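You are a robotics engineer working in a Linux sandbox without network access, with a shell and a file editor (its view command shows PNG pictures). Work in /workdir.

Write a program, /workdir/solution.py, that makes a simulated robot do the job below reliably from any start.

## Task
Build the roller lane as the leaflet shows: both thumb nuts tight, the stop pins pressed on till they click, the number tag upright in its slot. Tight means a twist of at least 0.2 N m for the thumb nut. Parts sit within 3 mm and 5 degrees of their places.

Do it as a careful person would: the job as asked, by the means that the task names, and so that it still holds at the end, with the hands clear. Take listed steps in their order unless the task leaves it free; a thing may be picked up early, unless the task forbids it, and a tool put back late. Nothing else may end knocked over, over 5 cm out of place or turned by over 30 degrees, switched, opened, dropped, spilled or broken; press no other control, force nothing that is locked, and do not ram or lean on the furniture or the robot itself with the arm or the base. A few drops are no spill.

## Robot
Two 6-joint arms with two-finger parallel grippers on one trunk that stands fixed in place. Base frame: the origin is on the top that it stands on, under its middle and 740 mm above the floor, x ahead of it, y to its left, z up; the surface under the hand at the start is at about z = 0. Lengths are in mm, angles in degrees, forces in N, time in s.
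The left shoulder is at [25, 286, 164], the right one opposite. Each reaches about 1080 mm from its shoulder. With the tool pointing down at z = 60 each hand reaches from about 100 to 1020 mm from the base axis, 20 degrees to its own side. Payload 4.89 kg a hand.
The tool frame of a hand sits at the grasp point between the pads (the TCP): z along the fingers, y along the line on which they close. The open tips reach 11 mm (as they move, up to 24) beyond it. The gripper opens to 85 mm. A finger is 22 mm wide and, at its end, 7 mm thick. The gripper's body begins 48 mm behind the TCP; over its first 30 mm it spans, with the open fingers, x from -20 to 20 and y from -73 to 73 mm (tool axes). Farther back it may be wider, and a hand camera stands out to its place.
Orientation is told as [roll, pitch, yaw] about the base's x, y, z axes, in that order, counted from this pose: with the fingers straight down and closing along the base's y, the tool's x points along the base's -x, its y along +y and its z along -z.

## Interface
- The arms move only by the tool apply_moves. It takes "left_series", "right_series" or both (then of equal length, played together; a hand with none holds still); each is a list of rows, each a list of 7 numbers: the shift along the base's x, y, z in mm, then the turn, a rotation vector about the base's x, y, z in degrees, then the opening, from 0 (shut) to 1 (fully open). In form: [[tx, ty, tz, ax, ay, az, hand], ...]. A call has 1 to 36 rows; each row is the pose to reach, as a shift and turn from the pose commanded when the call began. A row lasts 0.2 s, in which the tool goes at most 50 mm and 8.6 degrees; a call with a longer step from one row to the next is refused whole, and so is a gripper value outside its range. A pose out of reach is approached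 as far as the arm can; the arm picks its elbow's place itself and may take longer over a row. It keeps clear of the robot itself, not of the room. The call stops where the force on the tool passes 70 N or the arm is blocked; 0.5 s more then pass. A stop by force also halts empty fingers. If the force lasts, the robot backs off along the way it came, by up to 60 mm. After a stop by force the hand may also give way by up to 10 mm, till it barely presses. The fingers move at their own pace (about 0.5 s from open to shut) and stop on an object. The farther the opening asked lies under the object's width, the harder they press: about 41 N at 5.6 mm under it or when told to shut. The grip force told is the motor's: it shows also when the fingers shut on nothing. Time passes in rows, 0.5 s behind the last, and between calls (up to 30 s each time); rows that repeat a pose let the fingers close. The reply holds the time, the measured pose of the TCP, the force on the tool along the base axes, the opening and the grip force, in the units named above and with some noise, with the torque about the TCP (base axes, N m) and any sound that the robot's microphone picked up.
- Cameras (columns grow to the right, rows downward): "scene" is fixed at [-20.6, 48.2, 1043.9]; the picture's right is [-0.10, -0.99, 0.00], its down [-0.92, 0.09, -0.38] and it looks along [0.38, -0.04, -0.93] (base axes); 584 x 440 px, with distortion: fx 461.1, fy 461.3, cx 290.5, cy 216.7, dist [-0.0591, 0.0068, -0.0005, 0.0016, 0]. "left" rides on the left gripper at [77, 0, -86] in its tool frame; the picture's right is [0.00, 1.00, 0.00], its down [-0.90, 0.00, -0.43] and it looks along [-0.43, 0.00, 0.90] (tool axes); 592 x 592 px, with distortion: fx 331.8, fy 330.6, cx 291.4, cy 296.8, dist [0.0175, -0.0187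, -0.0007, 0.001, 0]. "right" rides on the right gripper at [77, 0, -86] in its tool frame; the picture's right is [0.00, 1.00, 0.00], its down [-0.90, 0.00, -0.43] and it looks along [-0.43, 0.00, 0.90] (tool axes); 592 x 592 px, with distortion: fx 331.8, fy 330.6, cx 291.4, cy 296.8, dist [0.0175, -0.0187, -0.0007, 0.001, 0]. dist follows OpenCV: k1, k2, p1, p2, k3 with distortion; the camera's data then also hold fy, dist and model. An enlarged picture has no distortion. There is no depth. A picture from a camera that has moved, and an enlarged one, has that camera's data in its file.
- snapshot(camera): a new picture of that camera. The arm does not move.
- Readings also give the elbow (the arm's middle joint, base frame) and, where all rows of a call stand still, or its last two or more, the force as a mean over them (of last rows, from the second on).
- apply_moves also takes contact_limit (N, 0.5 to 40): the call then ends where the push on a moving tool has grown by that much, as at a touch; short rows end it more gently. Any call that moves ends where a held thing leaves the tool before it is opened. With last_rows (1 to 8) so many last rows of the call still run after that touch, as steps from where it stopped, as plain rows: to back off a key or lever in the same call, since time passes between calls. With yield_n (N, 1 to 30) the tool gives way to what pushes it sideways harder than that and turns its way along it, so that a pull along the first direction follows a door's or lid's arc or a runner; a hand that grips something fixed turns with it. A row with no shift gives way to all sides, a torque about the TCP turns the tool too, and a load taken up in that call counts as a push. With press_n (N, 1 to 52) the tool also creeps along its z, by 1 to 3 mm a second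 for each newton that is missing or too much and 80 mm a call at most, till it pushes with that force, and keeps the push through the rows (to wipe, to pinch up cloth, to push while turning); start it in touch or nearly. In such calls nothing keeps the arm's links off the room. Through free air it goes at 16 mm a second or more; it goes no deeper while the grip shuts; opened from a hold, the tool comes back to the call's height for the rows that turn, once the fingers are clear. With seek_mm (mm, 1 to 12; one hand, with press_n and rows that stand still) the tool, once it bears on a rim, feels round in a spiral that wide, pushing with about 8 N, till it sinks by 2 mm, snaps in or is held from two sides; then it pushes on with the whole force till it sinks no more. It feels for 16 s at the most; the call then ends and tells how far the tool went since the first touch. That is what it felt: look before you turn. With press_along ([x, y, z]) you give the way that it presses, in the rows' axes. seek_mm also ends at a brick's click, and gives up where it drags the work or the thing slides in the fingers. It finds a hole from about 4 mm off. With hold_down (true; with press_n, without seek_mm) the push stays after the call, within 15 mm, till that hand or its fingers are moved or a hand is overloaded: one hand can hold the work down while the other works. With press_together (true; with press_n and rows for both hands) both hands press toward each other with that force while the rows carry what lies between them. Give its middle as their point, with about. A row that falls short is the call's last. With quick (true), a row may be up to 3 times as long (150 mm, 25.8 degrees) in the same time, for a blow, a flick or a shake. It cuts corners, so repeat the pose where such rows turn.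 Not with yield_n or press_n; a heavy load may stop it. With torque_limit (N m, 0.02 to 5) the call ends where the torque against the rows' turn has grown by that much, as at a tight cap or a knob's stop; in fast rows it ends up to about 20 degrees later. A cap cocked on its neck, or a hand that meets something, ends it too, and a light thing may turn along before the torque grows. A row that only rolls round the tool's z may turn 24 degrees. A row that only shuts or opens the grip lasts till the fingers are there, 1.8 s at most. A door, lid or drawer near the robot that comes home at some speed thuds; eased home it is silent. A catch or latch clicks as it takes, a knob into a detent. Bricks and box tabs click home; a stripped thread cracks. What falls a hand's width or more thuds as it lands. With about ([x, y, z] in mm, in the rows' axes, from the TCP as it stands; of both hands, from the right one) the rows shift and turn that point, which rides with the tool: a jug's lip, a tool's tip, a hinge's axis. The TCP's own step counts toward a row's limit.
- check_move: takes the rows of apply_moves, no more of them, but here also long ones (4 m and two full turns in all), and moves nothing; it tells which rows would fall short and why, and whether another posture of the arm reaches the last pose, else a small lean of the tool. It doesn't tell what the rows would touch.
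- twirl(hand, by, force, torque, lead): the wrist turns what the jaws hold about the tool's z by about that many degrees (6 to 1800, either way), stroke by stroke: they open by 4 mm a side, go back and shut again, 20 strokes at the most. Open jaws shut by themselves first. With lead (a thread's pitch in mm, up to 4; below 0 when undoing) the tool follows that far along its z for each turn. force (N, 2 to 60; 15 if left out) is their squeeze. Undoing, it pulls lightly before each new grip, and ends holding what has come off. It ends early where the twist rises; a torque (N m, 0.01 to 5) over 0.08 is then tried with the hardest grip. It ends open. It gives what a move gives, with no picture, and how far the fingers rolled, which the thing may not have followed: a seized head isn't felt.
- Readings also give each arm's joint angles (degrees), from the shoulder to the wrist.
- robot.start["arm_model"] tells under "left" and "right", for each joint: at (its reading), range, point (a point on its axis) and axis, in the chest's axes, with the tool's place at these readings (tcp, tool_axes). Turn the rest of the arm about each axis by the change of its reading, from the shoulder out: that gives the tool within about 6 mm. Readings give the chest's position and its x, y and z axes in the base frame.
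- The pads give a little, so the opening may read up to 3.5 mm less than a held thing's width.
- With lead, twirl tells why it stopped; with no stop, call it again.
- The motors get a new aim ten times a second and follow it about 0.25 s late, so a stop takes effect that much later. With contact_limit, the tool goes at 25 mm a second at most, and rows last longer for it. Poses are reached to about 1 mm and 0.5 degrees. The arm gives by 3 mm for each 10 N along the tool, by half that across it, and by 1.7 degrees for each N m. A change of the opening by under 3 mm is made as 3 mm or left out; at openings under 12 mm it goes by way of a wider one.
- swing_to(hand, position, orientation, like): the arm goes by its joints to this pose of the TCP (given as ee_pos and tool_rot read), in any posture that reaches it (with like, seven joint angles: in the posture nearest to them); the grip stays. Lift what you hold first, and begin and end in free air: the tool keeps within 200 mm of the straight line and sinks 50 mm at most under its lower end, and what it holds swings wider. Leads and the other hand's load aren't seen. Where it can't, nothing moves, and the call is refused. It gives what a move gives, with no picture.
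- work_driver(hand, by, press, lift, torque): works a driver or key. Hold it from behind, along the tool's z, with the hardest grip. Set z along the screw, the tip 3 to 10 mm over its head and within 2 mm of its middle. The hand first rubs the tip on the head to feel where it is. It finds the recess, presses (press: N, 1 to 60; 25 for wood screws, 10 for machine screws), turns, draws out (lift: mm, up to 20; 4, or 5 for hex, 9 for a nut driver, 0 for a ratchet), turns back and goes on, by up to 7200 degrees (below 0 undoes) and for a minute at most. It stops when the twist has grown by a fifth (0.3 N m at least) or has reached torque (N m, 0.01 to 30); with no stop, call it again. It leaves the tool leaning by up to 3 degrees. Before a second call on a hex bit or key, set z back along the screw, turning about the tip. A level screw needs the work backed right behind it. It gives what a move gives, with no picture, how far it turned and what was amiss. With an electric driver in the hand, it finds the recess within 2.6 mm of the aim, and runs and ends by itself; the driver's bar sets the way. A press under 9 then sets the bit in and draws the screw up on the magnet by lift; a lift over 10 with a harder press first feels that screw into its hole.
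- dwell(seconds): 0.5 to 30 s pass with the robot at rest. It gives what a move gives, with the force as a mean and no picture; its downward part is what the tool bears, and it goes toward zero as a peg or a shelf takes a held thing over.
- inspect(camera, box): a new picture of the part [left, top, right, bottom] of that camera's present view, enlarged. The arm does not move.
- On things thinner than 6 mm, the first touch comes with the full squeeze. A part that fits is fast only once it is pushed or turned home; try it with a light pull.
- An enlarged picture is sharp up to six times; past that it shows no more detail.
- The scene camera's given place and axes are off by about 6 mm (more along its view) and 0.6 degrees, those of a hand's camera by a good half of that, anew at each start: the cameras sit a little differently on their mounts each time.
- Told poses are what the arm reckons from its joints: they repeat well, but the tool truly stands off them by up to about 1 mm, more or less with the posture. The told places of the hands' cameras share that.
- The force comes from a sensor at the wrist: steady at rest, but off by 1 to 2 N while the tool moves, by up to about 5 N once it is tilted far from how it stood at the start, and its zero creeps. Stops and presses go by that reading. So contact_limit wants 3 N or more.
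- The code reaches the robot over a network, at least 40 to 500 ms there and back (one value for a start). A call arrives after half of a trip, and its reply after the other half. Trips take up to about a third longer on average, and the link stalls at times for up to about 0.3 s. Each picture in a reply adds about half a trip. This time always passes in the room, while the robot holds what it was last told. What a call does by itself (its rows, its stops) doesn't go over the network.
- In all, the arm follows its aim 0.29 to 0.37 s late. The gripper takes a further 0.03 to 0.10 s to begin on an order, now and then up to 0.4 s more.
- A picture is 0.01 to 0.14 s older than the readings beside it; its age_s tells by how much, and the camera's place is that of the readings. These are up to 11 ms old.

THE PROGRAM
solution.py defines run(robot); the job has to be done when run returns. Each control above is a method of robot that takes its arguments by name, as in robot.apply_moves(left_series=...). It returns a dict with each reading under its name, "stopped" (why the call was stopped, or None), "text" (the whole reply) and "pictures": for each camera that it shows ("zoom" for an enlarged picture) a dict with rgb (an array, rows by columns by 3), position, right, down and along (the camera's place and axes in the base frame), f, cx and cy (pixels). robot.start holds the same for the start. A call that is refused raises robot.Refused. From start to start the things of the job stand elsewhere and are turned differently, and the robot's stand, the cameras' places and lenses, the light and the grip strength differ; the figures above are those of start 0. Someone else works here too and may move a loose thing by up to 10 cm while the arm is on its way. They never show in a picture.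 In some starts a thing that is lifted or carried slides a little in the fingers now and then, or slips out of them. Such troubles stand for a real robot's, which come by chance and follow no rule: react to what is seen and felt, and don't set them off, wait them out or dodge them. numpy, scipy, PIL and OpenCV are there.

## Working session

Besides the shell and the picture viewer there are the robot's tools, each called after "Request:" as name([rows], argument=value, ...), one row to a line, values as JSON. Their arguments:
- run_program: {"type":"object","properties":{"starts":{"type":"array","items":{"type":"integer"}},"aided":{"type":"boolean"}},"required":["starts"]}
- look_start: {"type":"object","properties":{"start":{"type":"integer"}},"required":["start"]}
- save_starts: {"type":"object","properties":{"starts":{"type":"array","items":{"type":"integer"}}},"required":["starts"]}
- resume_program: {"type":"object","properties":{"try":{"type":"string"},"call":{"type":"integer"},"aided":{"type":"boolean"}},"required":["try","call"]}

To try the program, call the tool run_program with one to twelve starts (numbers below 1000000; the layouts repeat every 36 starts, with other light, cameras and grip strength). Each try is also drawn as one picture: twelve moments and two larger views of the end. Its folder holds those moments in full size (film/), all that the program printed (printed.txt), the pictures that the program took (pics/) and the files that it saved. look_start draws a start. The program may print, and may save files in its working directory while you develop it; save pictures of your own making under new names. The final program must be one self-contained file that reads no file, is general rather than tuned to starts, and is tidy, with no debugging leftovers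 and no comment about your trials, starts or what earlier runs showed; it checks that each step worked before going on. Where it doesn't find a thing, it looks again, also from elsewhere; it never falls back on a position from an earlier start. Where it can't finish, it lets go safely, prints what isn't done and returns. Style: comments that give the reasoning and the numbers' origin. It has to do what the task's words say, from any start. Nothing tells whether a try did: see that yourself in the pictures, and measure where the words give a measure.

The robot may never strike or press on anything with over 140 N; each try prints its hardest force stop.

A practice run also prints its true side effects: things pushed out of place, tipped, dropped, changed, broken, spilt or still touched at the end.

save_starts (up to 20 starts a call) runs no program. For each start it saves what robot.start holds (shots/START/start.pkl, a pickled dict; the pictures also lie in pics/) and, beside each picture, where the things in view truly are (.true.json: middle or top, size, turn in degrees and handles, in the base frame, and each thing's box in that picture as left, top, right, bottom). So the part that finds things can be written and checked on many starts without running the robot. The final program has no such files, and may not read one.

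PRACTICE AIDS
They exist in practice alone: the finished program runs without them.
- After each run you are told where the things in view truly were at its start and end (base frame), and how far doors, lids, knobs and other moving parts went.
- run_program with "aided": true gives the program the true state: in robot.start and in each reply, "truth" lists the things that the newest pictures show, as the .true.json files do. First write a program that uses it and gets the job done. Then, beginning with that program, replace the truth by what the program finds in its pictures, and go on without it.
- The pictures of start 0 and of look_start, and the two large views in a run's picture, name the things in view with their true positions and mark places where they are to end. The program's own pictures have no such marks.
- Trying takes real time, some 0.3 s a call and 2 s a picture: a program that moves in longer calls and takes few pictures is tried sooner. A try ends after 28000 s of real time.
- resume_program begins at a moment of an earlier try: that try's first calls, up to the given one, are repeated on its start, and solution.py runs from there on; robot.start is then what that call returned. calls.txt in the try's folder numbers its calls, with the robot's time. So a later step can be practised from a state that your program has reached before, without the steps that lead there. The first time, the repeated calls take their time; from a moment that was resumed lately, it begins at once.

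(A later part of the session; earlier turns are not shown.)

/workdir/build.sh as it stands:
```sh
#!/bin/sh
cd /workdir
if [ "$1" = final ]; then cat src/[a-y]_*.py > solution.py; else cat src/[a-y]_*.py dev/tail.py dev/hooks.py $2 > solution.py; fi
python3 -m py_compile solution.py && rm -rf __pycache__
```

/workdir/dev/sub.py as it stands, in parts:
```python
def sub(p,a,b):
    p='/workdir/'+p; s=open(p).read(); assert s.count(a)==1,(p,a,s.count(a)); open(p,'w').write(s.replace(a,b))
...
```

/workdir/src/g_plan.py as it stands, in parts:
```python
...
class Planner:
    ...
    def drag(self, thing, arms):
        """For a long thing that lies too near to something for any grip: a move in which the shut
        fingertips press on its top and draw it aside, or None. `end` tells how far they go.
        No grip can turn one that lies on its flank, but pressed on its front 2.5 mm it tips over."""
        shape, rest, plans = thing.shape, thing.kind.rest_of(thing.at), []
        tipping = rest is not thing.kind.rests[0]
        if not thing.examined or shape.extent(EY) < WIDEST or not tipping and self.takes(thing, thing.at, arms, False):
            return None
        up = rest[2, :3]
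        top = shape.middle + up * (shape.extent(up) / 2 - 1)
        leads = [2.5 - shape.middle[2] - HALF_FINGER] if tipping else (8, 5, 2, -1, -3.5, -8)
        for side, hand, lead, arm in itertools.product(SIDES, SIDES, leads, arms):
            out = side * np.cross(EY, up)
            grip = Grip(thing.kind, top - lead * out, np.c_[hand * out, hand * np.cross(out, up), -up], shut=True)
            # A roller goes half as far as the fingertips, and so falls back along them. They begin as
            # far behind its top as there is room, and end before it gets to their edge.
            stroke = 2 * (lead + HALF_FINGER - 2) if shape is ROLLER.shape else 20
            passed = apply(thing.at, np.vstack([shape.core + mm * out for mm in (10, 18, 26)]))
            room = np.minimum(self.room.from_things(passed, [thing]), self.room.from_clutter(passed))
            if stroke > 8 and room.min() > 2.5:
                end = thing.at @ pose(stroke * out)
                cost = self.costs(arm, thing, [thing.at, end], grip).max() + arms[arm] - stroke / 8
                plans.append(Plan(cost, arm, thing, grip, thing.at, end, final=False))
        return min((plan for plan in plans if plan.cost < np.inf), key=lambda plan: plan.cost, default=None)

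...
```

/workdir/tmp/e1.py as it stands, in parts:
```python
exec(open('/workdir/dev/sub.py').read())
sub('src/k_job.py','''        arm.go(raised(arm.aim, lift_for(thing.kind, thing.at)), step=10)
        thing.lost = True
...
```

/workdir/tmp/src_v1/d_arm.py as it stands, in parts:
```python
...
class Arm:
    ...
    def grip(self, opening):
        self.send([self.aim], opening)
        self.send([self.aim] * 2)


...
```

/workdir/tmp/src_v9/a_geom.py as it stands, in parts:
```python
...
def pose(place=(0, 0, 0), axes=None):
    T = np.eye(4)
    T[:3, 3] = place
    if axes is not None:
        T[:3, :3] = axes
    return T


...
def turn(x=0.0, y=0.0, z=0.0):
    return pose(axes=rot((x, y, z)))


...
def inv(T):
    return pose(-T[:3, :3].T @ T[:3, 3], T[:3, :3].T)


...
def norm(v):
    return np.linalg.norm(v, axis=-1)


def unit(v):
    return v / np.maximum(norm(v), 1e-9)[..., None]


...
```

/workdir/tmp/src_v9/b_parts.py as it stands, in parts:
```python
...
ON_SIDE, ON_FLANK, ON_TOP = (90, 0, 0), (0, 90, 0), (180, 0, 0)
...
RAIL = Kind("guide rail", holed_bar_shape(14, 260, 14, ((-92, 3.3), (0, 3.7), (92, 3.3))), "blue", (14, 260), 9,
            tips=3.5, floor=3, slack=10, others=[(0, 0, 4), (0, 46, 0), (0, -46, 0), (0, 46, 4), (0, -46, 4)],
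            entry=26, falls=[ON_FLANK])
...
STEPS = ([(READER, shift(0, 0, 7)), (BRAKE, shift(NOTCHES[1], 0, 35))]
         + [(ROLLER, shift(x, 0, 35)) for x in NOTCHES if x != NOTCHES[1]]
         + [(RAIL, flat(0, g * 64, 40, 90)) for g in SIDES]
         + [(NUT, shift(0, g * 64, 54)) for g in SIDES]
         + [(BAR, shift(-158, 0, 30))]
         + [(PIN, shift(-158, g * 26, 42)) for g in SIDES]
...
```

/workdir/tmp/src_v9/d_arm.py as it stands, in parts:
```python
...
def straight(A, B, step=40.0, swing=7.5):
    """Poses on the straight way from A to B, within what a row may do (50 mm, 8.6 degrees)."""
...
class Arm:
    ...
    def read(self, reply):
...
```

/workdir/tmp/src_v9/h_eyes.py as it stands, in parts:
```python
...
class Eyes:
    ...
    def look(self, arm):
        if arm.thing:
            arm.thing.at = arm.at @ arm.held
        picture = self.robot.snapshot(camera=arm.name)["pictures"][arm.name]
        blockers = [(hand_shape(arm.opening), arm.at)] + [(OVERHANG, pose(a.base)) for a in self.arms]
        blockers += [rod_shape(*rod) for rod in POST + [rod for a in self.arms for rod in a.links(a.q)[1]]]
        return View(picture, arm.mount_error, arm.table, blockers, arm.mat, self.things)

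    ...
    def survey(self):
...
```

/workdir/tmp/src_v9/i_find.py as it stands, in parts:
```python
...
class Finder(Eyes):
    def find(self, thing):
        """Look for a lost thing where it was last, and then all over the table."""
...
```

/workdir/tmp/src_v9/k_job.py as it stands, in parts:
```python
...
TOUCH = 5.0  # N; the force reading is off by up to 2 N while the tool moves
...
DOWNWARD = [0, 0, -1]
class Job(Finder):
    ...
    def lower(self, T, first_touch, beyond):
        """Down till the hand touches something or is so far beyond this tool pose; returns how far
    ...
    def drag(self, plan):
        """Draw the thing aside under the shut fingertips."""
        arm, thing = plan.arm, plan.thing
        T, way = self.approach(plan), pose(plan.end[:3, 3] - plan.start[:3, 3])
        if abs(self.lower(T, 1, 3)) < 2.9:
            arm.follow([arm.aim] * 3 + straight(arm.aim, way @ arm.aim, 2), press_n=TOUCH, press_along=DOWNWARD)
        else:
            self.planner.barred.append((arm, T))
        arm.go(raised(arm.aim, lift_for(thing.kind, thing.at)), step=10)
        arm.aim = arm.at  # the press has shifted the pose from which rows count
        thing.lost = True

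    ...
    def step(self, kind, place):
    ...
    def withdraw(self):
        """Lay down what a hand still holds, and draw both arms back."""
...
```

Request:
run_program(starts=[3,11], aided=true)

```text
start 3: the program ran to its end; ended at 541 s after 161 calls; force stops 0; side effects: none; picture: runs/063_start3/film.png
truly, at the start (base frame, mm): lane frame middle [292.0, 105.0, 33.0], turned -85.0 degrees; tag reader middle [358.0, 418.0, 8.0], turned -176.0 degrees; lane roller middle [374.0, -146.0, 24.0], turned -96.0 degrees; brake roller middle [355.0, -313.0, 24.0], turned -96.0 degrees; lane roller middle [369.0, -188.0, 24.0], turned -96.0 degrees; lane roller middle [364.0, -229.0, 24.0], turned -96.0 degrees; lane roller middle [360.0, -271.0, 24.0], turned -96.0 degrees; lane roller middle [350.0, -355.0, 24.0], turned -96.0 degrees; guide rail middle [406.0, 101.0, 7.0], turned -90.0 degrees; guide rail middle [436.0, 41.0, 7.0], turned -90.0 degrees; stop bar middle [447.0, 284.0, 6.0], turned 177.0 degrees; thumb nut middle [422.0, 409.0, 9.0], turned -157.0 degrees; stop pin middle [233.0, 353.0, 11.0], turned 180.0 degrees; thumb nut middle [505.0, 339.0, 9.0], turned -164.0 degrees; stop pin middle [273.0, 368.0, 11.0], turned 61.0 degrees; leaflet middle [601.0, 78.0, 133.0], turned -92.0 degrees
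truly, at the end (base frame, mm): lane frame middle [292.0, 105.0, 33.0], turned -85.0 degrees; tag reader middle [358.0, 418.0, 8.0], turned -176.0 degrees; lane roller middle [374.0, -146.0, 24.0], turned -96.0 degrees; brake roller middle [355.0, -313.0, 24.0], turned -96.0 degrees; lane roller middle [369.0, -188.0, 24.0], turned -96.0 degrees; lane roller middle [364.0, -229.0, 24.0], turned -96.0 degrees; lane roller middle [360.0, -271.0, 24.0], turned -96.0 degrees; lane roller middle [350.0, -355.0, 24.0], turned -96.0 degrees; guide rail middle [231.0, 72.0, 47.0], turned -84.0 degrees; guide rail middle [358.0, 83.0, 47.0], turned -85.0 degrees; stop bar middle [447.0, 284.0, 6.0], turned 177.0 degrees; number tag middle [147.0, 300.0, 24.0], turned -4.0 degrees; thumb nut middle [422.0, 409.0, 9.0], turned -157.0 degrees; stop pin middle [233.0, 353.0, 11.0], turned 180.0 degrees; thumb nut middle [505.0, 339.0, 9.0], turned -164.0 degrees; stop pin middle [273.0, 368.0, 11.0], turned 61.0 degrees
fitted

start 11: the program ran to its end; ended at 266 s after 90 calls; force stops 0; side effects: none; picture: runs/063_start11/film.png
truly, at the start (base frame, mm): lane frame middle [165.0, 63.0, 33.0], turned -90.0 degrees; tag reader middle [308.0, 389.0, 8.0], turned -70.0 degrees; lane roller middle [225.0, -192.0, 24.0], turned -68.0 degrees; brake roller middle [287.0, -348.0, 24.0], turned -68.0 degrees; lane roller middle [240.0, -231.0, 24.0], turned -68.0 degrees; lane roller middle [256.0, -270.0, 24.0], turned -68.0 degrees; lane roller middle [271.0, -309.0, 24.0], turned -68.0 degrees; lane roller middle [303.0, -387.0, 24.0], turned -68.0 degrees; guide rail middle [286.0, 59.0, 7.0], turned -81.0 degrees; guide rail middle [361.0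, 20.0, 7.0], turned -93.0 degrees; stop bar middle [500.0, 360.0, 6.0], turned 177.0 degrees; number tag middle [252.0, 297.0, 24.0], turned -13.0 degrees; thumb nut middle [193.0, 374.0, 9.0], turned -156.0 degrees; stop pin middle [416.0, 360.0, 11.0], turned 103.0 degrees; thumb nut middle [33.0, 290.0, 9.0], turned 130.0 degrees; leaflet middle [509.0, 8.0, 133.0], turned -93.0 degrees
truly, at the end (base frame, mm): lane frame middle [165.0, 63.0, 33.0], turned -90.0 degrees; tag reader middle [308.0, 389.0, 8.0], turned -70.0 degrees; lane roller middle [225.0, -192.0, 24.0], turned -68.0 degrees; brake roller middle [287.0, -348.0, 24.0], turned -68.0 degrees; lane roller middle [240.0, -231.0, 24.0], turned -68.0 degrees; lane roller middle [256.0, -270.0, 24.0], turned -68.0 degrees; lane roller middle [271.0, -309.0, 24.0], turned -68.0 degrees; lane roller middle [303.0, -387.0, 24.0], turned -68.0 degrees; guide rail middle [229.0, 35.0, 47.0], turned -90.0 degrees; guide rail middle [101.0, 35.0, 47.0], turned -90.0 degrees; stop bar middle [500.0, 360.0, 6.0], turned 177.0 degrees; number tag middle [252.0, 297.0, 24.0], turned -13.0 degrees; thumb nut middle [193.0, 374.0, 9.0], turned -156.0 degrees; stop pin middle [416.0, 360.0, 11.0], turned 103.0 degrees; thumb nut middle [33.0, 290.0, 9.0], turned 130.0 degrees; stop pin middle [156.0, 302.0, 11.0], turned -97.0 degrees
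fitted
```

```bash
cd /workdir && for r in runs/063*; do echo == $r; grep "EXAM\|choose\|TROUBLE\|drag\|STOP\|lower" $r/notes.txt | cut -c1-190; done
```

```text
== runs/063_start11
  [31 92s] choose ===== guide rail right cost 3.4 tilt 0  
  [37 112s] lower proud -0.23 off [0.15 0.18] deg 0.35 
  [45 126s] lower proud -0.05 off [0.21 0.33] deg 0.18 touch -0N
  [56 145s] EXAM #17 guide rail q 1.06 [286.   60.    7.4] [0.01 0.01 1.  ] cpu 23 ([286.0, 59.0, 7.0], 0, -81.0)
  [56 145s] choose ===== guide rail right cost -2.4 tilt 0  TABLE [298.9  61.9   7. ]
  [61 181s] lower proud 2.28 off [-0.41 -0.6 ] deg 0.33 touch 0N
  [63 187s] drag [19.79  2.9   0.  ]
  [70 202s] EXAM #21 guide rail q 1.16 [287.4  60.1   7.1] [0.01 0.   1.  ] cpu 23 ([288.0, 59.0, 7.0], 0, -81.0)
  [70 202s] choose ===== guide rail right cost 1.93 tilt 0  
  [75 234s] lower proud -0.37 off [0.07 0.87] deg 0.32 
  [83 247s] lower proud 0.08 off [0.23 0.6 ] deg 0.23 touch 2N
== runs/063_start3
  [32 92s] choose ===== guide rail right cost 3.51 tilt 0  
  [38 112s] lower proud -0.43 off [0.   0.22] deg 0.18 
  [46 126s] lower proud 0.28 off [-0.04  0.47] deg 0.23 touch 2N
  [57 145s] EXAM #17 guide rail q 1.14 [436.3  41.3   6.6] [-0.01  0.    1.  ] cpu 22 ([231.0, 72.0, 47.0], 0, -84.0)
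  [57 145s] choose ===== guide rail right cost -2.41 tilt 0  TABLE [463.33  41.04   7.  ]
  [62 180s] lower proud 1.9 off [-0.49 -0.39] deg 0.26 touch 1N
  [64 186s] drag [20.   -0.21  0.  ]
  [71 201s] EXAM #21 guide rail q 0.85 [445.4  40.8   6.6] [-1.    0.    0.01] cpu 23 ([231.0, 72.0, 47.0], 0, -84.0)
  [71 201s] choose ===== guide rail right cost -2.41 tilt 0  TABLE [458.43  40.6    7.  ]
  [76 234s] lower proud 1.73 off [ 0.29 -0.24] deg 0.13 touch 1N
  [78 241s] drag [20.   -0.26  0.  ]
  [85 256s] EXAM #25 guide rail q 0.86 [442.8  40.    6.2] [-1.    0.    0.01] cpu 21 ([231.0, 72.0, 47.0], 0, -84.0)
  [85 256s] choose ===== guide rail right cost -2.41 tilt 0  TABLE [455.81  39.81   7.  ]
  [90 286s] lower proud 1.95 off [ 0.3  -0.38] deg 0.12 touch 1N
  [92 292s] drag [20.   -0.28  0.  ]
  [99 307s] EXAM #29 guide rail q 0.85 [442.3  40.2   6.6] [-1.   -0.   -0.02] cpu 21 ([231.0, 72.0, 47.0], 0, -84.0)
  [99 307s] choose ===== guide rail right cost -2.41 tilt 0  TABLE [469.34  39.75   7.  ]
  [104 338s] lower proud 1.72 off [ 0.37 -0.23] deg 0.21 touch 1N
  [106 344s] drag [20.   -0.31  0.  ]
  [113 359s] EXAM #33 guide rail q 0.83 [443.8  39.9   6.6] [-1.   -0.   -0.01] cpu 25 ([231.0, 72.0, 47.0], 0, -84.0)
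  [113 359s] choose ===== guide rail right cost -2.41 tilt 0  TABLE [470.8   39.38   7.  ]
  [118 394s] lower proud 2.06 off [-0.33 -0.09] deg 0.32 touch 1N
  [120 400s] drag [20.   -0.36  0.  ]
  [127 415s] EXAM #37 guide rail q 0.86 [442.   39.8   5.9] [-1.   -0.   -0.01] cpu 26 ([231.0, 72.0, 47.0], 0, -84.0)
  [127 415s] choose ===== guide rail right cost -2.41 tilt 0  TABLE [469.01  39.28   7.  ]
  [132 451s] lower proud 1.77 off [ 0.16 -0.23] deg 0.2 touch 1N
  [134 457s] drag [20.   -0.38  0.  ]
  [141 472s] EXAM #41 guide rail q 1.13 [451.9  39.1   6.3] [-0.01  0.    1.  ] cpu 27
  [141 472s] choose ===== guide rail right cost 1.97 tilt 0  
  [146 510s] lower proud -0.53 off [0.43 0.38] deg 0.2 
  [154 524s] lower proud -0.15 off [ 0.26 -0.15] deg 0.24 touch 2N
```

```bash
cd /workdir && cat > dev/x15.py <<'EOF'
def _run(robot):
    """tip a rail again and again, with different overlaps"""
    job=Job(robot); job.survey(); place=[p for k,p in STEPS if k is RAIL][0]
    job.step(RAIL,place)
    rail=next(t for t in job.things if t.kind is RAIL); m=pose(RAIL.shape.middle); job.find(rail); arm=job.arm
    rail.at=rail.at@m@turn(*ON_FLANK)@inv(m); tilt=0; c0=rail.middle
    for d in (4,5.5,7,4,5.5,7,4,5.5,7,4,5.5,7):
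        rail.examined=True; rail.lost=False
        plan=job.planner.drag(rail,{arm:0})
        if not plan: print('no plan'); break
        out=unit(plan.end[:3,3]-plan.start[:3,3])
        plan.grip.tool=inv(rail.at)@pose(-(d-2.5)*out)@rail.at@plan.grip.tool
        job.drag(plan); v=job.look(arm); c=rail.middle
        t=min([t for t in v.log['truth'] if t['name']=='guide rail'],key=lambda t:norm(c-t['centre']))
        print('d',d,'moved %.0f'%((t['centre']-c)@out),'tilt',t['tilt'],'FLIP' if t['tilt']!=tilt else '')
        tilt=t['tilt']; rail.at=pose((t['centre']-c)*(1,1,0))@rail.at
    job.withdraw()
EOF
./build.sh x dev/x15.py
```

```text
(no output)
```

Request:
run_program(starts=[11,3], aided=true)

```text
start 11: the program ran to its end; ended at 237 s after 98 calls; force stops 0; side effects: none; picture: runs/064_start11/film.png
truly, at the start (base frame, mm): lane frame middle [165.0, 63.0, 33.0], turned -90.0 degrees; tag reader middle [308.0, 389.0, 8.0], turned -70.0 degrees; lane roller middle [225.0, -192.0, 24.0], turned -68.0 degrees; brake roller middle [287.0, -348.0, 24.0], turned -68.0 degrees; lane roller middle [240.0, -231.0, 24.0], turned -68.0 degrees; lane roller middle [256.0, -270.0, 24.0], turned -68.0 degrees; lane roller middle [271.0, -309.0, 24.0], turned -68.0 degrees; lane roller middle [303.0, -387.0, 24.0], turned -68.0 degrees; guide rail middle [286.0, 59.0, 7.0], turned -81.0 degrees; guide rail middle [361.0, 20.0, 7.0], turned -93.0 degrees; stop bar middle [500.0, 360.0, 6.0], turned 177.0 degrees; number tag middle [252.0, 297.0, 24.0], turned -13.0 degrees; thumb nut middle [193.0, 374.0, 9.0], turned -156.0 degrees; stop pin middle [416.0, 360.0, 11.0], turned 103.0 degrees; thumb nut middle [33.0, 290.0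, 9.0], turned 130.0 degrees; leaflet middle [509.0, 8.0, 133.0], turned -93.0 degrees
truly, at the end (base frame, mm): lane frame middle [165.0, 63.0, 33.0], turned -90.0 degrees; tag reader middle [308.0, 389.0, 8.0], turned -70.0 degrees; lane roller middle [225.0, -192.0, 24.0], turned -68.0 degrees; brake roller middle [287.0, -348.0, 24.0], turned -68.0 degrees; lane roller middle [240.0, -231.0, 24.0], turned -68.0 degrees; lane roller middle [256.0, -270.0, 24.0], turned -68.0 degrees; lane roller middle [271.0, -309.0, 24.0], turned -68.0 degrees; lane roller middle [303.0, -387.0, 24.0], turned -68.0 degrees; guide rail middle [325.0, 65.0, 7.0], turned -81.0 degrees; guide rail middle [101.0, 36.0, 47.0], turned -90.0 degrees; stop bar middle [500.0, 360.0, 6.0], turned 177.0 degrees; number tag middle [252.0, 297.0, 24.0], turned -13.0 degrees; thumb nut middle [193.0, 374.0, 9.0], turned -156.0 degrees; stop pin middle [416.0, 360.0, 11.0], turned 103.0 degrees; thumb nut middle [33.0, 290.0, 9.0], turned 130.0 degrees; stop pin middle [156.0, 302.0, 11.0], turned -97.0 degrees
d 4 moved 20 tilt 0 
d 5.5 moved 20 tilt 0 
d 7 moved 19 tilt 0 
d 4 moved -0 tilt 0 
d 5.5 moved 20 tilt 0 
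no plan

start 3: the program ran to its end; ended at 281 s after 129 calls; force stops 0; side effects: none; picture: runs/064_start3/film.png
truly, at the start (base frame, mm): lane frame middle [292.0, 105.0, 33.0], turned -85.0 degrees; tag reader middle [358.0, 418.0, 8.0], turned -176.0 degrees; lane roller middle [374.0, -146.0, 24.0], turned -96.0 degrees; brake roller middle [355.0, -313.0, 24.0], turned -96.0 degrees; lane roller middle [369.0, -188.0, 24.0], turned -96.0 degrees; lane roller middle [364.0, -229.0, 24.0], turned -96.0 degrees; lane roller middle [360.0, -271.0, 24.0], turned -96.0 degrees; lane roller middle [350.0, -355.0, 24.0], turned -96.0 degrees; guide rail middle [406.0, 101.0, 7.0], turned -90.0 degrees; guide rail middle [436.0, 41.0, 7.0], turned -90.0 degrees; stop bar middle [447.0, 284.0, 6.0], turned 177.0 degrees; thumb nut middle [422.0, 409.0, 9.0], turned -157.0 degrees; stop pin middle [233.0, 353.0, 11.0], turned 180.0 degrees; thumb nut middle [505.0, 339.0, 9.0], turned -164.0 degrees; stop pin middle [273.0, 368.0, 11.0], turned 61.0 degrees; leaflet middle [601.0, 78.0, 133.0], turned -92.0 degrees
truly, at the end (base frame, mm): 
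d 4 moved -0 tilt 0 
d 5.5 moved 19 tilt 0 
d 7 moved 20 tilt 0 
d 4 moved 9 tilt 90 FLIP
d 5.5 moved 20 tilt 90 
d 7 moved 19 tilt 90 
d 4 moved 11 tilt 180 FLIP
d 5.5 moved 20 tilt 180 
ValueError: min() iterable argument is empty
```

```bash
cd /workdir && cat > dev/x15.py <<'EOF'
def _run(robot):
    """tip a rail again and again, with different overlaps"""
    job=Job(robot); job.survey(); place=[p for k,p in STEPS if k is RAIL][0]
    job.step(RAIL,place)
    rail=next(t for t in job.things if t.kind is RAIL); m=pose(RAIL.shape.middle); job.find(rail); arm=job.arm
    rail.at=rail.at@m@turn(*ON_FLANK)@inv(m); tilt=0; c0=rail.middle
    f0=Arm.follow
    def follow(self,poses,opening=None,**k):
        if 'press_n' in k: k['press_n']=12
        return f0(self,poses,opening,**k)
    Arm.follow=follow
    for d in (2,3)*5:
        rail.examined=True; rail.lost=False
        plan=job.planner.drag(rail,{arm:0})
        if not plan: print('no plan'); break
        out=unit(plan.end[:3,3]-plan.start[:3,3])
        if out@(c0-rail.middle)<-8:
            R=pose(rail.middle)@turn(z=180)@pose(-rail.middle); rail.at=R@rail.at; out=-out
            plan.start=rail.at; plan.end=pose(20*out)@rail.at; plan.grip.tool=plan.grip.tool@turn(z=180)
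        plan.grip.tool=inv(rail.at)@pose(-(d-2.5)*out)@rail.at@plan.grip.tool
        job.drag(plan); v=job.look(arm); c=rail.middle
        t=min([t for t in v.log['truth'] if t['name']=='guide rail'],key=lambda t:norm(c-t['centre']))
        print('d',d,'moved %.0f'%((t['centre']-c)@out),'tilt',t['tilt'],'FLIP' if t['tilt']!=tilt else '')
        tilt=t['tilt']; rail.at=pose((t['centre']-c)*(1,1,0))@rail.at
EOF
./build.sh x dev/x15.py
```

```text
(no output)
```

Request:
run_program(starts=[11,3], aided=true)

```text
start 11: the program ran to its end; ended at 337 s after 142 calls; force stops 0; side effects: none; picture: runs/065_start11/film.png
truly, at the start (base frame, mm): lane frame middle [165.0, 63.0, 33.0], turned -90.0 degrees; tag reader middle [308.0, 389.0, 8.0], turned -70.0 degrees; lane roller middle [225.0, -192.0, 24.0], turned -68.0 degrees; brake roller middle [287.0, -348.0, 24.0], turned -68.0 degrees; lane roller middle [240.0, -231.0, 24.0], turned -68.0 degrees; lane roller middle [256.0, -270.0, 24.0], turned -68.0 degrees; lane roller middle [271.0, -309.0, 24.0], turned -68.0 degrees; lane roller middle [303.0, -387.0, 24.0], turned -68.0 degrees; guide rail middle [286.0, 59.0, 7.0], turned -81.0 degrees; guide rail middle [361.0, 20.0, 7.0], turned -93.0 degrees; stop bar middle [500.0, 360.0, 6.0], turned 177.0 degrees; number tag middle [252.0, 297.0, 24.0], turned -13.0 degrees; thumb nut middle [193.0, 374.0, 9.0], turned -156.0 degrees; stop pin middle [416.0, 360.0, 11.0], turned 103.0 degrees; thumb nut middle [33.0, 290.0, 9.0], turned 130.0 degrees; leaflet middle [509.0, 8.0, 133.0], turned -93.0 degrees
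truly, at the end (base frame, mm): lane frame middle [165.0, 63.0, 33.0], turned -90.0 degrees; tag reader middle [308.0, 389.0, 8.0], turned -70.0 degrees; lane roller middle [225.0, -192.0, 24.0], turned -68.0 degrees; brake roller middle [287.0, -348.0, 24.0], turned -68.0 degrees; lane roller middle [240.0, -231.0, 24.0], turned -68.0 degrees; lane roller middle [256.0, -270.0, 24.0], turned -68.0 degrees; lane roller middle [271.0, -309.0, 24.0], turned -68.0 degrees; lane roller middle [303.0, -387.0, 24.0], turned -68.0 degrees; guide rail middle [100.0, 35.0, 47.0], turned -90.0 degrees; guide rail middle [370.0, 93.0, 7.0], turned -95.0 degrees; stop bar middle [500.0, 360.0, 6.0], turned 177.0 degrees; number tag middle [252.0, 297.0, 24.0], turned -13.0 degrees; thumb nut middle [193.0, 374.0, 9.0], turned -156.0 degrees; stop pin middle [416.0, 360.0, 11.0], turned 103.0 degrees; thumb nut middle [33.0, 290.0, 9.0], turned 130.0 degrees; stop pin middle [156.0, 302.0, 11.0], turned -97.0 degrees
guide rail: the fingers didn't get down beside it
d 2 moved 6 tilt 90 FLIP
d 3 moved 5 tilt 180 FLIP
d 2 moved 4 tilt 90 FLIP
d 3 moved 7 tilt 180 FLIP
d 2 moved 6 tilt 90 FLIP
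d 3 moved 4 tilt 0 FLIP
d 2 moved 6 tilt 90 FLIP
d 3 moved 4 tilt 0 FLIP
d 2 moved 6 tilt 90 FLIP
no plan

start 3: the program ran to its end; ended at 198 s after 73 calls; force stops 0; side effects: none; picture: runs/065_start3/film.png
truly, at the start (base frame, mm): lane frame middle [292.0, 105.0, 33.0], turned -85.0 degrees; tag reader middle [358.0, 418.0, 8.0], turned -176.0 degrees; lane roller middle [374.0, -146.0, 24.0], turned -96.0 degrees; brake roller middle [355.0, -313.0, 24.0], turned -96.0 degrees; lane roller middle [369.0, -188.0, 24.0], turned -96.0 degrees; lane roller middle [364.0, -229.0, 24.0], turned -96.0 degrees; lane roller middle [360.0, -271.0, 24.0], turned -96.0 degrees; lane roller middle [350.0, -355.0, 24.0], turned -96.0 degrees; guide rail middle [406.0, 101.0, 7.0], turned -90.0 degrees; guide rail middle [436.0, 41.0, 7.0], turned -90.0 degrees; stop bar middle [447.0, 284.0, 6.0], turned 177.0 degrees; thumb nut middle [422.0, 409.0, 9.0], turned -157.0 degrees; stop pin middle [233.0, 353.0, 11.0], turned 180.0 degrees; thumb nut middle [505.0, 339.0, 9.0], turned -164.0 degrees; stop pin middle [273.0, 368.0, 11.0], turned 61.0 degrees; leaflet middle [601.0, 78.0, 133.0], turned -92.0 degrees
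truly, at the end (base frame, mm): 
d 2 moved 4 tilt 90 FLIP
ValueError: min() iterable argument is empty
```

```bash
cd /workdir && python3 - <<'EOF'
exec(open('/workdir/dev/sub.py').read())
sub('src/k_job.py','''        """Draw the thing aside under the shut fingertips."""''','''        """Draw the thing aside, or tip it over, under the shut fingertips."""''')
sub('src/k_job.py','''        if abs(self.lower(T, 1, 3)) < 2.9:
            arm.follow([arm.aim] * 3 + straight(arm.aim, way @ arm.aim, 2), press_n=TOUCH, press_along=DOWNWARD)
''','''        force = TOUCH if thing.at[2, 2] > 0.9 else 12  # a tipping edge sinks by 3 mm, and the arm gives 3 mm for 10 N
        if abs(self.lower(T, 1, 3)) < 2.9:
            arm.follow([arm.aim] * 3 + straight(arm.aim, way @ arm.aim, 2), press_n=force, press_along=DOWNWARD)
''')
sub('src/g_plan.py','''        No grip can turn one that lies on its flank, but pressed on its front 2.5 mm it tips over."""''','''        No grip can turn one that lies on its flank. It tips over, though, if they press only on its
        front 2.5 mm; from 4 mm on it would slide, with the table's friction of about 0.3."""''')
EOF
./build.sh && awk 'length>120' src/*.py
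```

```text
(no output)
```

Request:
run_program(starts=[187,188,189,190,191,192])

```text
start 187: the program ran to its end; ended at 1085 s after 432 calls; force stops 0; side effects: none; picture: runs/066_start187/film.png
truly, at the start (base frame, mm): lane frame middle [327.0, 95.0, 33.0], turned -89.0 degrees; tag reader middle [335.0, 483.0, 8.0], turned 170.0 degrees; lane roller middle [280.0, -210.0, 24.0], turned -60.0 degrees; brake roller middle [364.0, -356.0, 24.0], turned -60.0 degrees; lane roller middle [301.0, -247.0, 24.0], turned -60.0 degrees; lane roller middle [322.0, -283.0, 24.0], turned -60.0 degrees; lane roller middle [343.0, -320.0, 24.0], turned -60.0 degrees; lane roller middle [385.0, -392.0, 24.0], turned -60.0 degrees; guide rail middle [500.0, 367.0, 7.0], turned -91.0 degrees; guide rail middle [472.0, 31.0, 7.0], turned 90.0 degrees; stop bar middle [410.0, 368.0, 6.0], turned -88.0 degrees; number tag middle [308.0, 356.0, 24.0], turned 21.0 degrees; thumb nut middle [125.0, 145.0, 9.0], turned -58.0 degrees; stop pin middle [472.0, 194.0, 11.0], turned -23.0 degrees; thumb nut middle [111.0, 258.0, 9.0], turned 4.0 degrees; stop pin middle [398.0, 509.0, 11.0], turned -53.0 degrees
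truly, at the end (base frame, mm): lane frame middle [326.0, 94.0, 33.0], turned -89.0 degrees; tag reader middle [326.0, 66.0, 15.0], turned 91.0 degrees; lane roller middle [326.0, 90.0, 35.0], turned -89.0 degrees; brake roller middle [325.0, 136.0, 35.0], turned -89.0 degrees; lane roller middle [327.0, 44.0, 35.0], turned -89.0 degrees; lane roller middle [328.0, -2.0, 35.0], turned -89.0 degrees; lane roller middle [329.0, -48.0, 35.0], turned -89.0 degrees; lane roller middle [325.0, 182.0, 35.0], turned -89.0 degrees; guide rail middle [390.0, 67.0, 47.0], turned -89.0 degrees; guide rail middle [262.0, 65.0, 47.0], turned 91.0 degrees; stop bar middle [323.0, 224.0, 36.0], turned -89.0 degrees; number tag middle [323.0, 260.0, 34.0], turned 1.0 degrees; thumb nut middle [390.0, 68.0, 62.0], turned -48.0 degrees; stop pin middle [298.0, 224.0, 53.0], turned -5.0 degrees; thumb nut middle [262.0, 65.0, 62.0], turned 14.0 degrees; stop pin middle [350.0, 225.0, 53.0], turned -117.0 degrees
guide rail: the fingers didn't get down beside it
The lane is built.

start 188: the program ran to its end; ended at 1702 s after 692 calls; force stops 0; side effects: none; picture: runs/066_start188/film.png
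truly, at the start (base frame, mm): lane frame middle [273.0, 79.0, 33.0], turned -87.0 degrees; tag reader middle [174.0, 460.0, 8.0], turned -166.0 degrees; lane roller middle [348.0, -161.0, 24.0], turned -80.0 degrees; brake roller middle [377.0, -326.0, 24.0], turned -80.0 degrees; lane roller middle [355.0, -202.0, 24.0], turned -80.0 degrees; lane roller middle [363.0, -244.0, 24.0], turned -80.0 degrees; lane roller middle [370.0, -285.0, 24.0], turned -80.0 degrees; lane roller middle [385.0, -368.0, 24.0], turned -80.0 degrees; guide rail middle [406.0, 134.0, 7.0], turned 85.0 degrees; guide rail middle [455.0, 163.0, 7.0], turned -94.0 degrees; stop bar middle [462.0, 466.0, 6.0], turned -145.0 degrees; number tag middle [226.0, 380.0, 24.0], turned -13.0 degrees; thumb nut middle [330.0, 413.0, 9.0], turned 176.0 degrees; thumb nut middle [345.0, 520.0, 9.0], turned 109.0 degrees; stop pin middle [368.0, 359.0, 11.0], turned 68.0 degrees; leaflet middle [583.0, 92.0, 133.0], turned -90.0 degrees
truly, at the end (base frame, mm): lane frame middle [273.0, 80.0, 33.0], turned -87.0 degrees; tag reader middle [273.0, 52.0, 15.0], turned 93.0 degrees; lane roller middle [274.0, 76.0, 35.0], turned 93.0 degrees; brake roller middle [271.0, 121.0, 35.0], turned -87.0 degrees; lane roller middle [276.0, 29.0, 35.0], turned -87.0 degrees; lane roller middle [278.0, -17.0, 35.0], turned -87.0 degrees; lane roller middle [280.0, -63.0, 35.0], turned -87.0 degrees; lane roller middle [269.0, 167.0, 35.0], turned -87.0 degrees; guide rail middle [211.0, 49.0, 47.0], turned 93.0 degrees; guide rail middle [338.0, 56.0, 47.0], turned -88.0 degrees; stop bar middle [267.0, 210.0, 36.0], turned -87.0 degrees; number tag middle [266.0, 247.0, 34.0], turned -177.0 degrees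; thumb nut middle [210.0, 49.0, 62.0], turned 118.0 degrees; stop pin middle [293.0, 211.0, 53.0], turned -39.0 degrees; thumb nut middle [338.0, 55.0, 62.0], turned 76.0 degrees; stop pin middle [241.0, 209.0, 53.0], turned 30.0 degrees
lane roller: it slipped out of the fingers
thumb nut: it slipped out of the fingers
thumb nut: the thumb nut isn't where it was
The lane is built.

start 189: the program ran to its end; ended at 1146 s after 445 calls; force stops 0; side effects: none; picture: runs/066_start189/film.png
truly, at the start (base frame, mm): lane frame middle [232.0, -2.0, 33.0], turned 83.0 degrees; tag reader middle [420.0, 339.0, 8.0], turned 19.0 degrees; lane roller middle [385.0, -274.0, 24.0], turned -80.0 degrees; brake roller middle [414.0, -439.0, 24.0], turned -80.0 degrees; lane roller middle [393.0, -315.0, 24.0], turned -80.0 degrees; lane roller middle [400.0, -356.0, 24.0], turned -80.0 degrees; lane roller middle [407.0, -398.0, 24.0], turned -80.0 degrees; lane roller middle [421.0, -481.0, 24.0], turned -80.0 degrees; guide rail middle [374.0, -26.0, 7.0], turned 84.0 degrees; guide rail middle [461.0, 99.0, 7.0], turned -88.0 degrees; stop bar middle [158.0, 263.0, 6.0], turned -179.0 degrees; number tag middle [262.0, 232.0, 24.0], turned -14.0 degrees; thumb nut middle [259.0, 384.0, 9.0], turned 139.0 degrees; stop pin middle [583.0, 344.0, 11.0], turned 171.0 degrees; thumb nut middle [326.0, 323.0, 9.0], turned 175.0 degrees; stop pin middle [322.0, 259.0, 11.0], turned -118.0 degrees
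truly, at the end (base frame, mm): lane frame middle [231.0, -2.0, 33.0], turned 83.0 degrees; tag reader middle [235.0, 25.0, 15.0], turned -97.0 degrees; lane roller middle [232.0, 2.0, 35.0], turned -97.0 degrees; brake roller middle [226.0, -44.0, 35.0], turned -97.0 degrees; lane roller middle [238.0, 48.0, 35.0], turned -96.0 degrees; lane roller middle [242.0, 94.0, 35.0], turned -97.0 degrees; lane roller middle [249.0, 139.0, 35.0], turned -96.0 degrees; lane roller middle [222.0, -89.0, 35.0], turned -97.0 degrees; guide rail middle [298.0, 18.0, 47.0], turned 83.0 degrees; guide rail middle [171.0, 33.0, 47.0], turned -96.0 degrees; stop bar middle [216.0, -131.0, 36.0], turned 84.0 degrees; number tag middle [212.0, -168.0, 34.0], turned -6.0 degrees; thumb nut middle [171.0, 32.0, 62.0], turned 174.0 degrees; stop pin middle [190.0, -129.0, 53.0], turned 100.0 degrees; thumb nut middle [298.0, 18.0, 62.0], turned -169.0 degrees; stop pin middle [242.0, -135.0, 53.0], turned -140.0 degrees
The lane is built.

start 190: the program ran to its end; ended at 1311 s after 570 calls; force stops 0; side effects: none; picture: runs/066_start190/film.png
truly, at the start (base frame, mm): lane frame middle [211.0, 90.0, 33.0], turned 79.0 degrees; tag reader middle [462.0, 492.0, 8.0], turned 92.0 degrees; lane roller middle [332.0, -159.0, 24.0], turned -97.0 degrees; brake roller middle [312.0, -326.0, 24.0], turned -97.0 degrees; lane roller middle [327.0, -201.0, 24.0], turned -97.0 degrees; lane roller middle [322.0, -243.0, 24.0], turned -97.0 degrees; lane roller middle [317.0, -284.0, 24.0], turned -97.0 degrees; lane roller middle [307.0, -368.0, 24.0], turned -97.0 degrees; guide rail middle [396.0, 73.0, 7.0], turned 74.0 degrees; guide rail middle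 [475.0, -125.0, 7.0], turned 92.0 degrees; stop bar middle [330.0, 426.0, 6.0], turned 146.0 degrees; number tag middle [311.0, 325.0, 24.0], turned 5.0 degrees; thumb nut middle [478.0, 375.0, 9.0], turned -148.0 degrees; stop pin middle [383.0, 347.0, 11.0], turned -49.0 degrees; thumb nut middle [476.0, 173.0, 9.0], turned -159.0 degrees; stop pin middle [73.0, 220.0, 11.0], turned -97.0 degrees
truly, at the end (base frame, mm): lane frame middle [210.0, 91.0, 33.0], turned 79.0 degrees; tag reader middle [216.0, 118.0, 15.0], turned 79.0 degrees; lane roller middle [211.0, 95.0, 35.0], turned -101.0 degrees; brake roller middle [202.0, 50.0, 35.0], turned -101.0 degrees; lane roller middle [221.0, 140.0, 35.0], turned -101.0 degrees; lane roller middle [229.0, 185.0, 35.0], turned -101.0 degrees; lane roller middle [239.0, 230.0, 35.0], turned -101.0 degrees; lane roller middle [194.0, 5.0, 35.0], turned -101.0 degrees; guide rail middle [153.0, 130.0, 47.0], turned 78.0 degrees; guide rail middle [279.0, 105.0, 47.0], turned 79.0 degrees; stop bar middle [184.0, -36.0, 36.0], turned 79.0 degrees; number tag middle [177.0, -73.0, 34.0], turned -11.0 degrees; thumb nut middle [153.0, 130.0, 62.0], turned -179.0 degrees; stop pin middle [210.0, -42.0, 53.0], turned -123.0 degrees; thumb nut middle [278.0, 105.0, 62.0], turned -146.0 degrees; stop pin middle [159.0, -32.0, 53.0], turned -119.0 degrees
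The lane is built.

start 191: the program ran to its end; ended at 1257 s after 478 calls; force stops 0; side effects: none; picture: runs/066_start191/film.png
truly, at the start (base frame, mm): lane frame middle [165.0, 63.0, 33.0], turned -90.0 degrees; tag reader middle [308.0, 389.0, 8.0], turned -70.0 degrees; lane roller middle [225.0, -192.0, 24.0], turned -68.0 degrees; brake roller middle [287.0, -348.0, 24.0], turned -68.0 degrees; lane roller middle [240.0, -231.0, 24.0], turned -68.0 degrees; lane roller middle [256.0, -270.0, 24.0], turned -68.0 degrees; lane roller middle [271.0, -309.0, 24.0], turned -68.0 degrees; lane roller middle [303.0, -387.0, 24.0], turned -68.0 degrees; guide rail middle [286.0, 59.0, 7.0], turned -81.0 degrees; guide rail middle [361.0, 20.0, 7.0], turned -93.0 degrees; stop bar middle [500.0, 360.0, 6.0], turned 177.0 degrees; number tag middle [252.0, 297.0, 24.0], turned -13.0 degrees; stop pin middle [416.0, 360.0, 11.0], turned 103.0 degrees; thumb nut middle [33.0, 290.0, 9.0], turned 130.0 degrees; leaflet middle [509.0, 8.0, 133.0], turned -93.0 degrees; tag holder middle [252.0, 297.0, 10.0], turned -103.0 degrees
truly, at the end (base frame, mm): lane frame middle [164.0, 63.0, 33.0], turned -90.0 degrees; tag reader middle [165.0, 35.0, 15.0], turned 91.0 degrees; lane roller middle [164.0, 150.0, 35.0], turned -90.0 degrees; brake roller middle [164.0, 104.0, 35.0], turned -90.0 degrees; lane roller middle [165.0, 12.0, 35.0], turned -89.0 degrees; lane roller middle [166.0, -33.0, 35.0], turned -90.0 degrees; lane roller middle [166.0, -79.0, 35.0], turned -90.0 degrees; lane roller middle [165.0, 59.0, 35.0], turned -90.0 degrees; guide rail middle [229.0, 35.0, 47.0], turned -89.0 degrees; guide rail middle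 [101.0, 36.0, 47.0], turned -90.0 degrees; stop bar middle [164.0, 193.0, 36.0], turned 91.0 degrees; number tag middle [163.0, 230.0, 34.0], turned 0.0 degrees; thumb nut middle [101.0, 35.0, 62.0], turned -133.0 degrees; stop pin middle [138.0, 193.0, 53.0], turned 88.0 degrees; thumb nut middle [229.0, 36.0, 62.0], turned 129.0 degrees; stop pin middle [190.0, 194.0, 53.0], turned -153.0 degrees
The lane is built.

start 192: the program ran to its end; ended at 1975 s after 626 calls; force stops 0; side effects: none; picture: runs/066_start192/film.png
truly, at the start (base frame, mm): lane frame middle [221.0, 91.0, 33.0], turned 102.0 degrees; tag reader middle [589.0, 403.0, 8.0], turned -18.0 degrees; lane roller middle [326.0, -150.0, 24.0], turned -102.0 degrees; brake roller middle [290.0, -314.0, 24.0], turned -102.0 degrees; lane roller middle [317.0, -191.0, 24.0], turned -102.0 degrees; lane roller middle [308.0, -232.0, 24.0], turned -102.0 degrees; lane roller middle [299.0, -273.0, 24.0], turned -102.0 degrees; lane roller middle [281.0, -355.0, 24.0], turned -102.0 degrees; guide rail middle [416.0, 80.0, 7.0], turned -91.0 degrees; guide rail middle [454.0, 91.0, 7.0], turned -93.0 degrees; stop bar middle [387.0, 342.0, 6.0], turned -28.0 degrees; thumb nut middle [478.0, 301.0, 9.0], turned -108.0 degrees; stop pin middle [378.0, 145.0, 11.0], turned -50.0 degrees; thumb nut middle [353.0, 442.0, 9.0], turned -160.0 degrees; stop pin middle [479.0, 447.0, 11.0], turned 138.0 degrees; leaflet middle [592.0, 27.0, 133.0], turned -92.0 degrees
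truly, at the end (base frame, mm): lane frame middle [221.0, 91.0, 33.0], turned 102.0 degrees; tag reader middle [215.0, 118.0, 15.0], turned -78.0 degrees; lane roller middle [220.0, 96.0, 35.0], turned -78.0 degrees; brake roller middle [230.0, 51.0, 35.0], turned -78.0 degrees; lane roller middle [211.0, 141.0, 35.0], turned -78.0 degrees; lane roller middle [201.0, 185.0, 35.0], turned -78.0 degrees; lane roller middle [190.0, 230.0, 35.0], turned 102.0 degrees; lane roller middle [240.0, 6.0, 35.0], turned -78.0 degrees; guide rail middle [278.0, 131.0, 47.0], turned -78.0 degrees; guide rail middle [153.0, 105.0, 47.0], turned -78.0 degrees; stop bar middle [249.0, -36.0, 36.0], turned -77.0 degrees; number tag middle [256.0, -72.0, 34.0], turned 12.0 degrees; thumb nut middle [278.0, 132.0, 62.0], turned -79.0 degrees; stop pin middle [274.0, -30.0, 53.0], turned -69.0 degrees; thumb nut middle [153.0, 105.0, 62.0], turned 154.0 degrees; stop pin middle [224.0, -42.0, 53.0], turned 64.0 degrees
brake roller: it slipped out of the fingers
guide rail: the fingers shut to 0 mm
guide rail: it slipped out of the fingers
stop pin: the stop pin isn't where it was
The lane is built.
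```

```bash
cd /workdir && cat build.sh && ls && ls -d */ && cat dev/nt.sh
```

```text
#!/bin/sh
cd /workdir
if [ "$1" = final ]; then cat src/[a-y]_*.py > solution.py; else cat src/[a-y]_*.py dev/tail.py dev/hooks.py $2 > solution.py; fi
python3 -m py_compile solution.py && rm -rf __pycache__
build.sh
dev
pics
runs
shots
solution.py
src
start0
tmp
dev/
pics/
runs/
shots/
src/
start0/
tmp/
#!/bin/sh
# nt.sh run pattern [before] [after]
grep -v "locate_frame\|STOP.*sank" runs/$1/notes.txt | sed "s/, 'stopped in row 3 (right hand): /  /; s/, 'stopped in row 3 (left hand): /  /; s/; the commanded pose.*//; s/the \(right\|left\) tool went since the first touch//" | grep -B${3:-3} -A${4:-3} "$2" | cut -c1-210
```

```bash
cd /workdir && cat runs/066_start188/printed.txt | head -40; echo ------; cat runs/066_start192/printed.txt | head -40; wc -l runs/066_start188/notes.txt runs/066_start192/notes.txt
```

```text
lane roller: it slipped out of the fingers
thumb nut: it slipped out of the fingers
thumb nut: the thumb nut isn't where it was
The lane is built.
------
brake roller: it slipped out of the fingers
guide rail: the fingers shut to 0 mm
guide rail: it slipped out of the fingers
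stop pin: the stop pin isn't where it was
The lane is built.
  349 runs/066_start188/notes.txt
  240 runs/066_start192/notes.txt
  589 total
```

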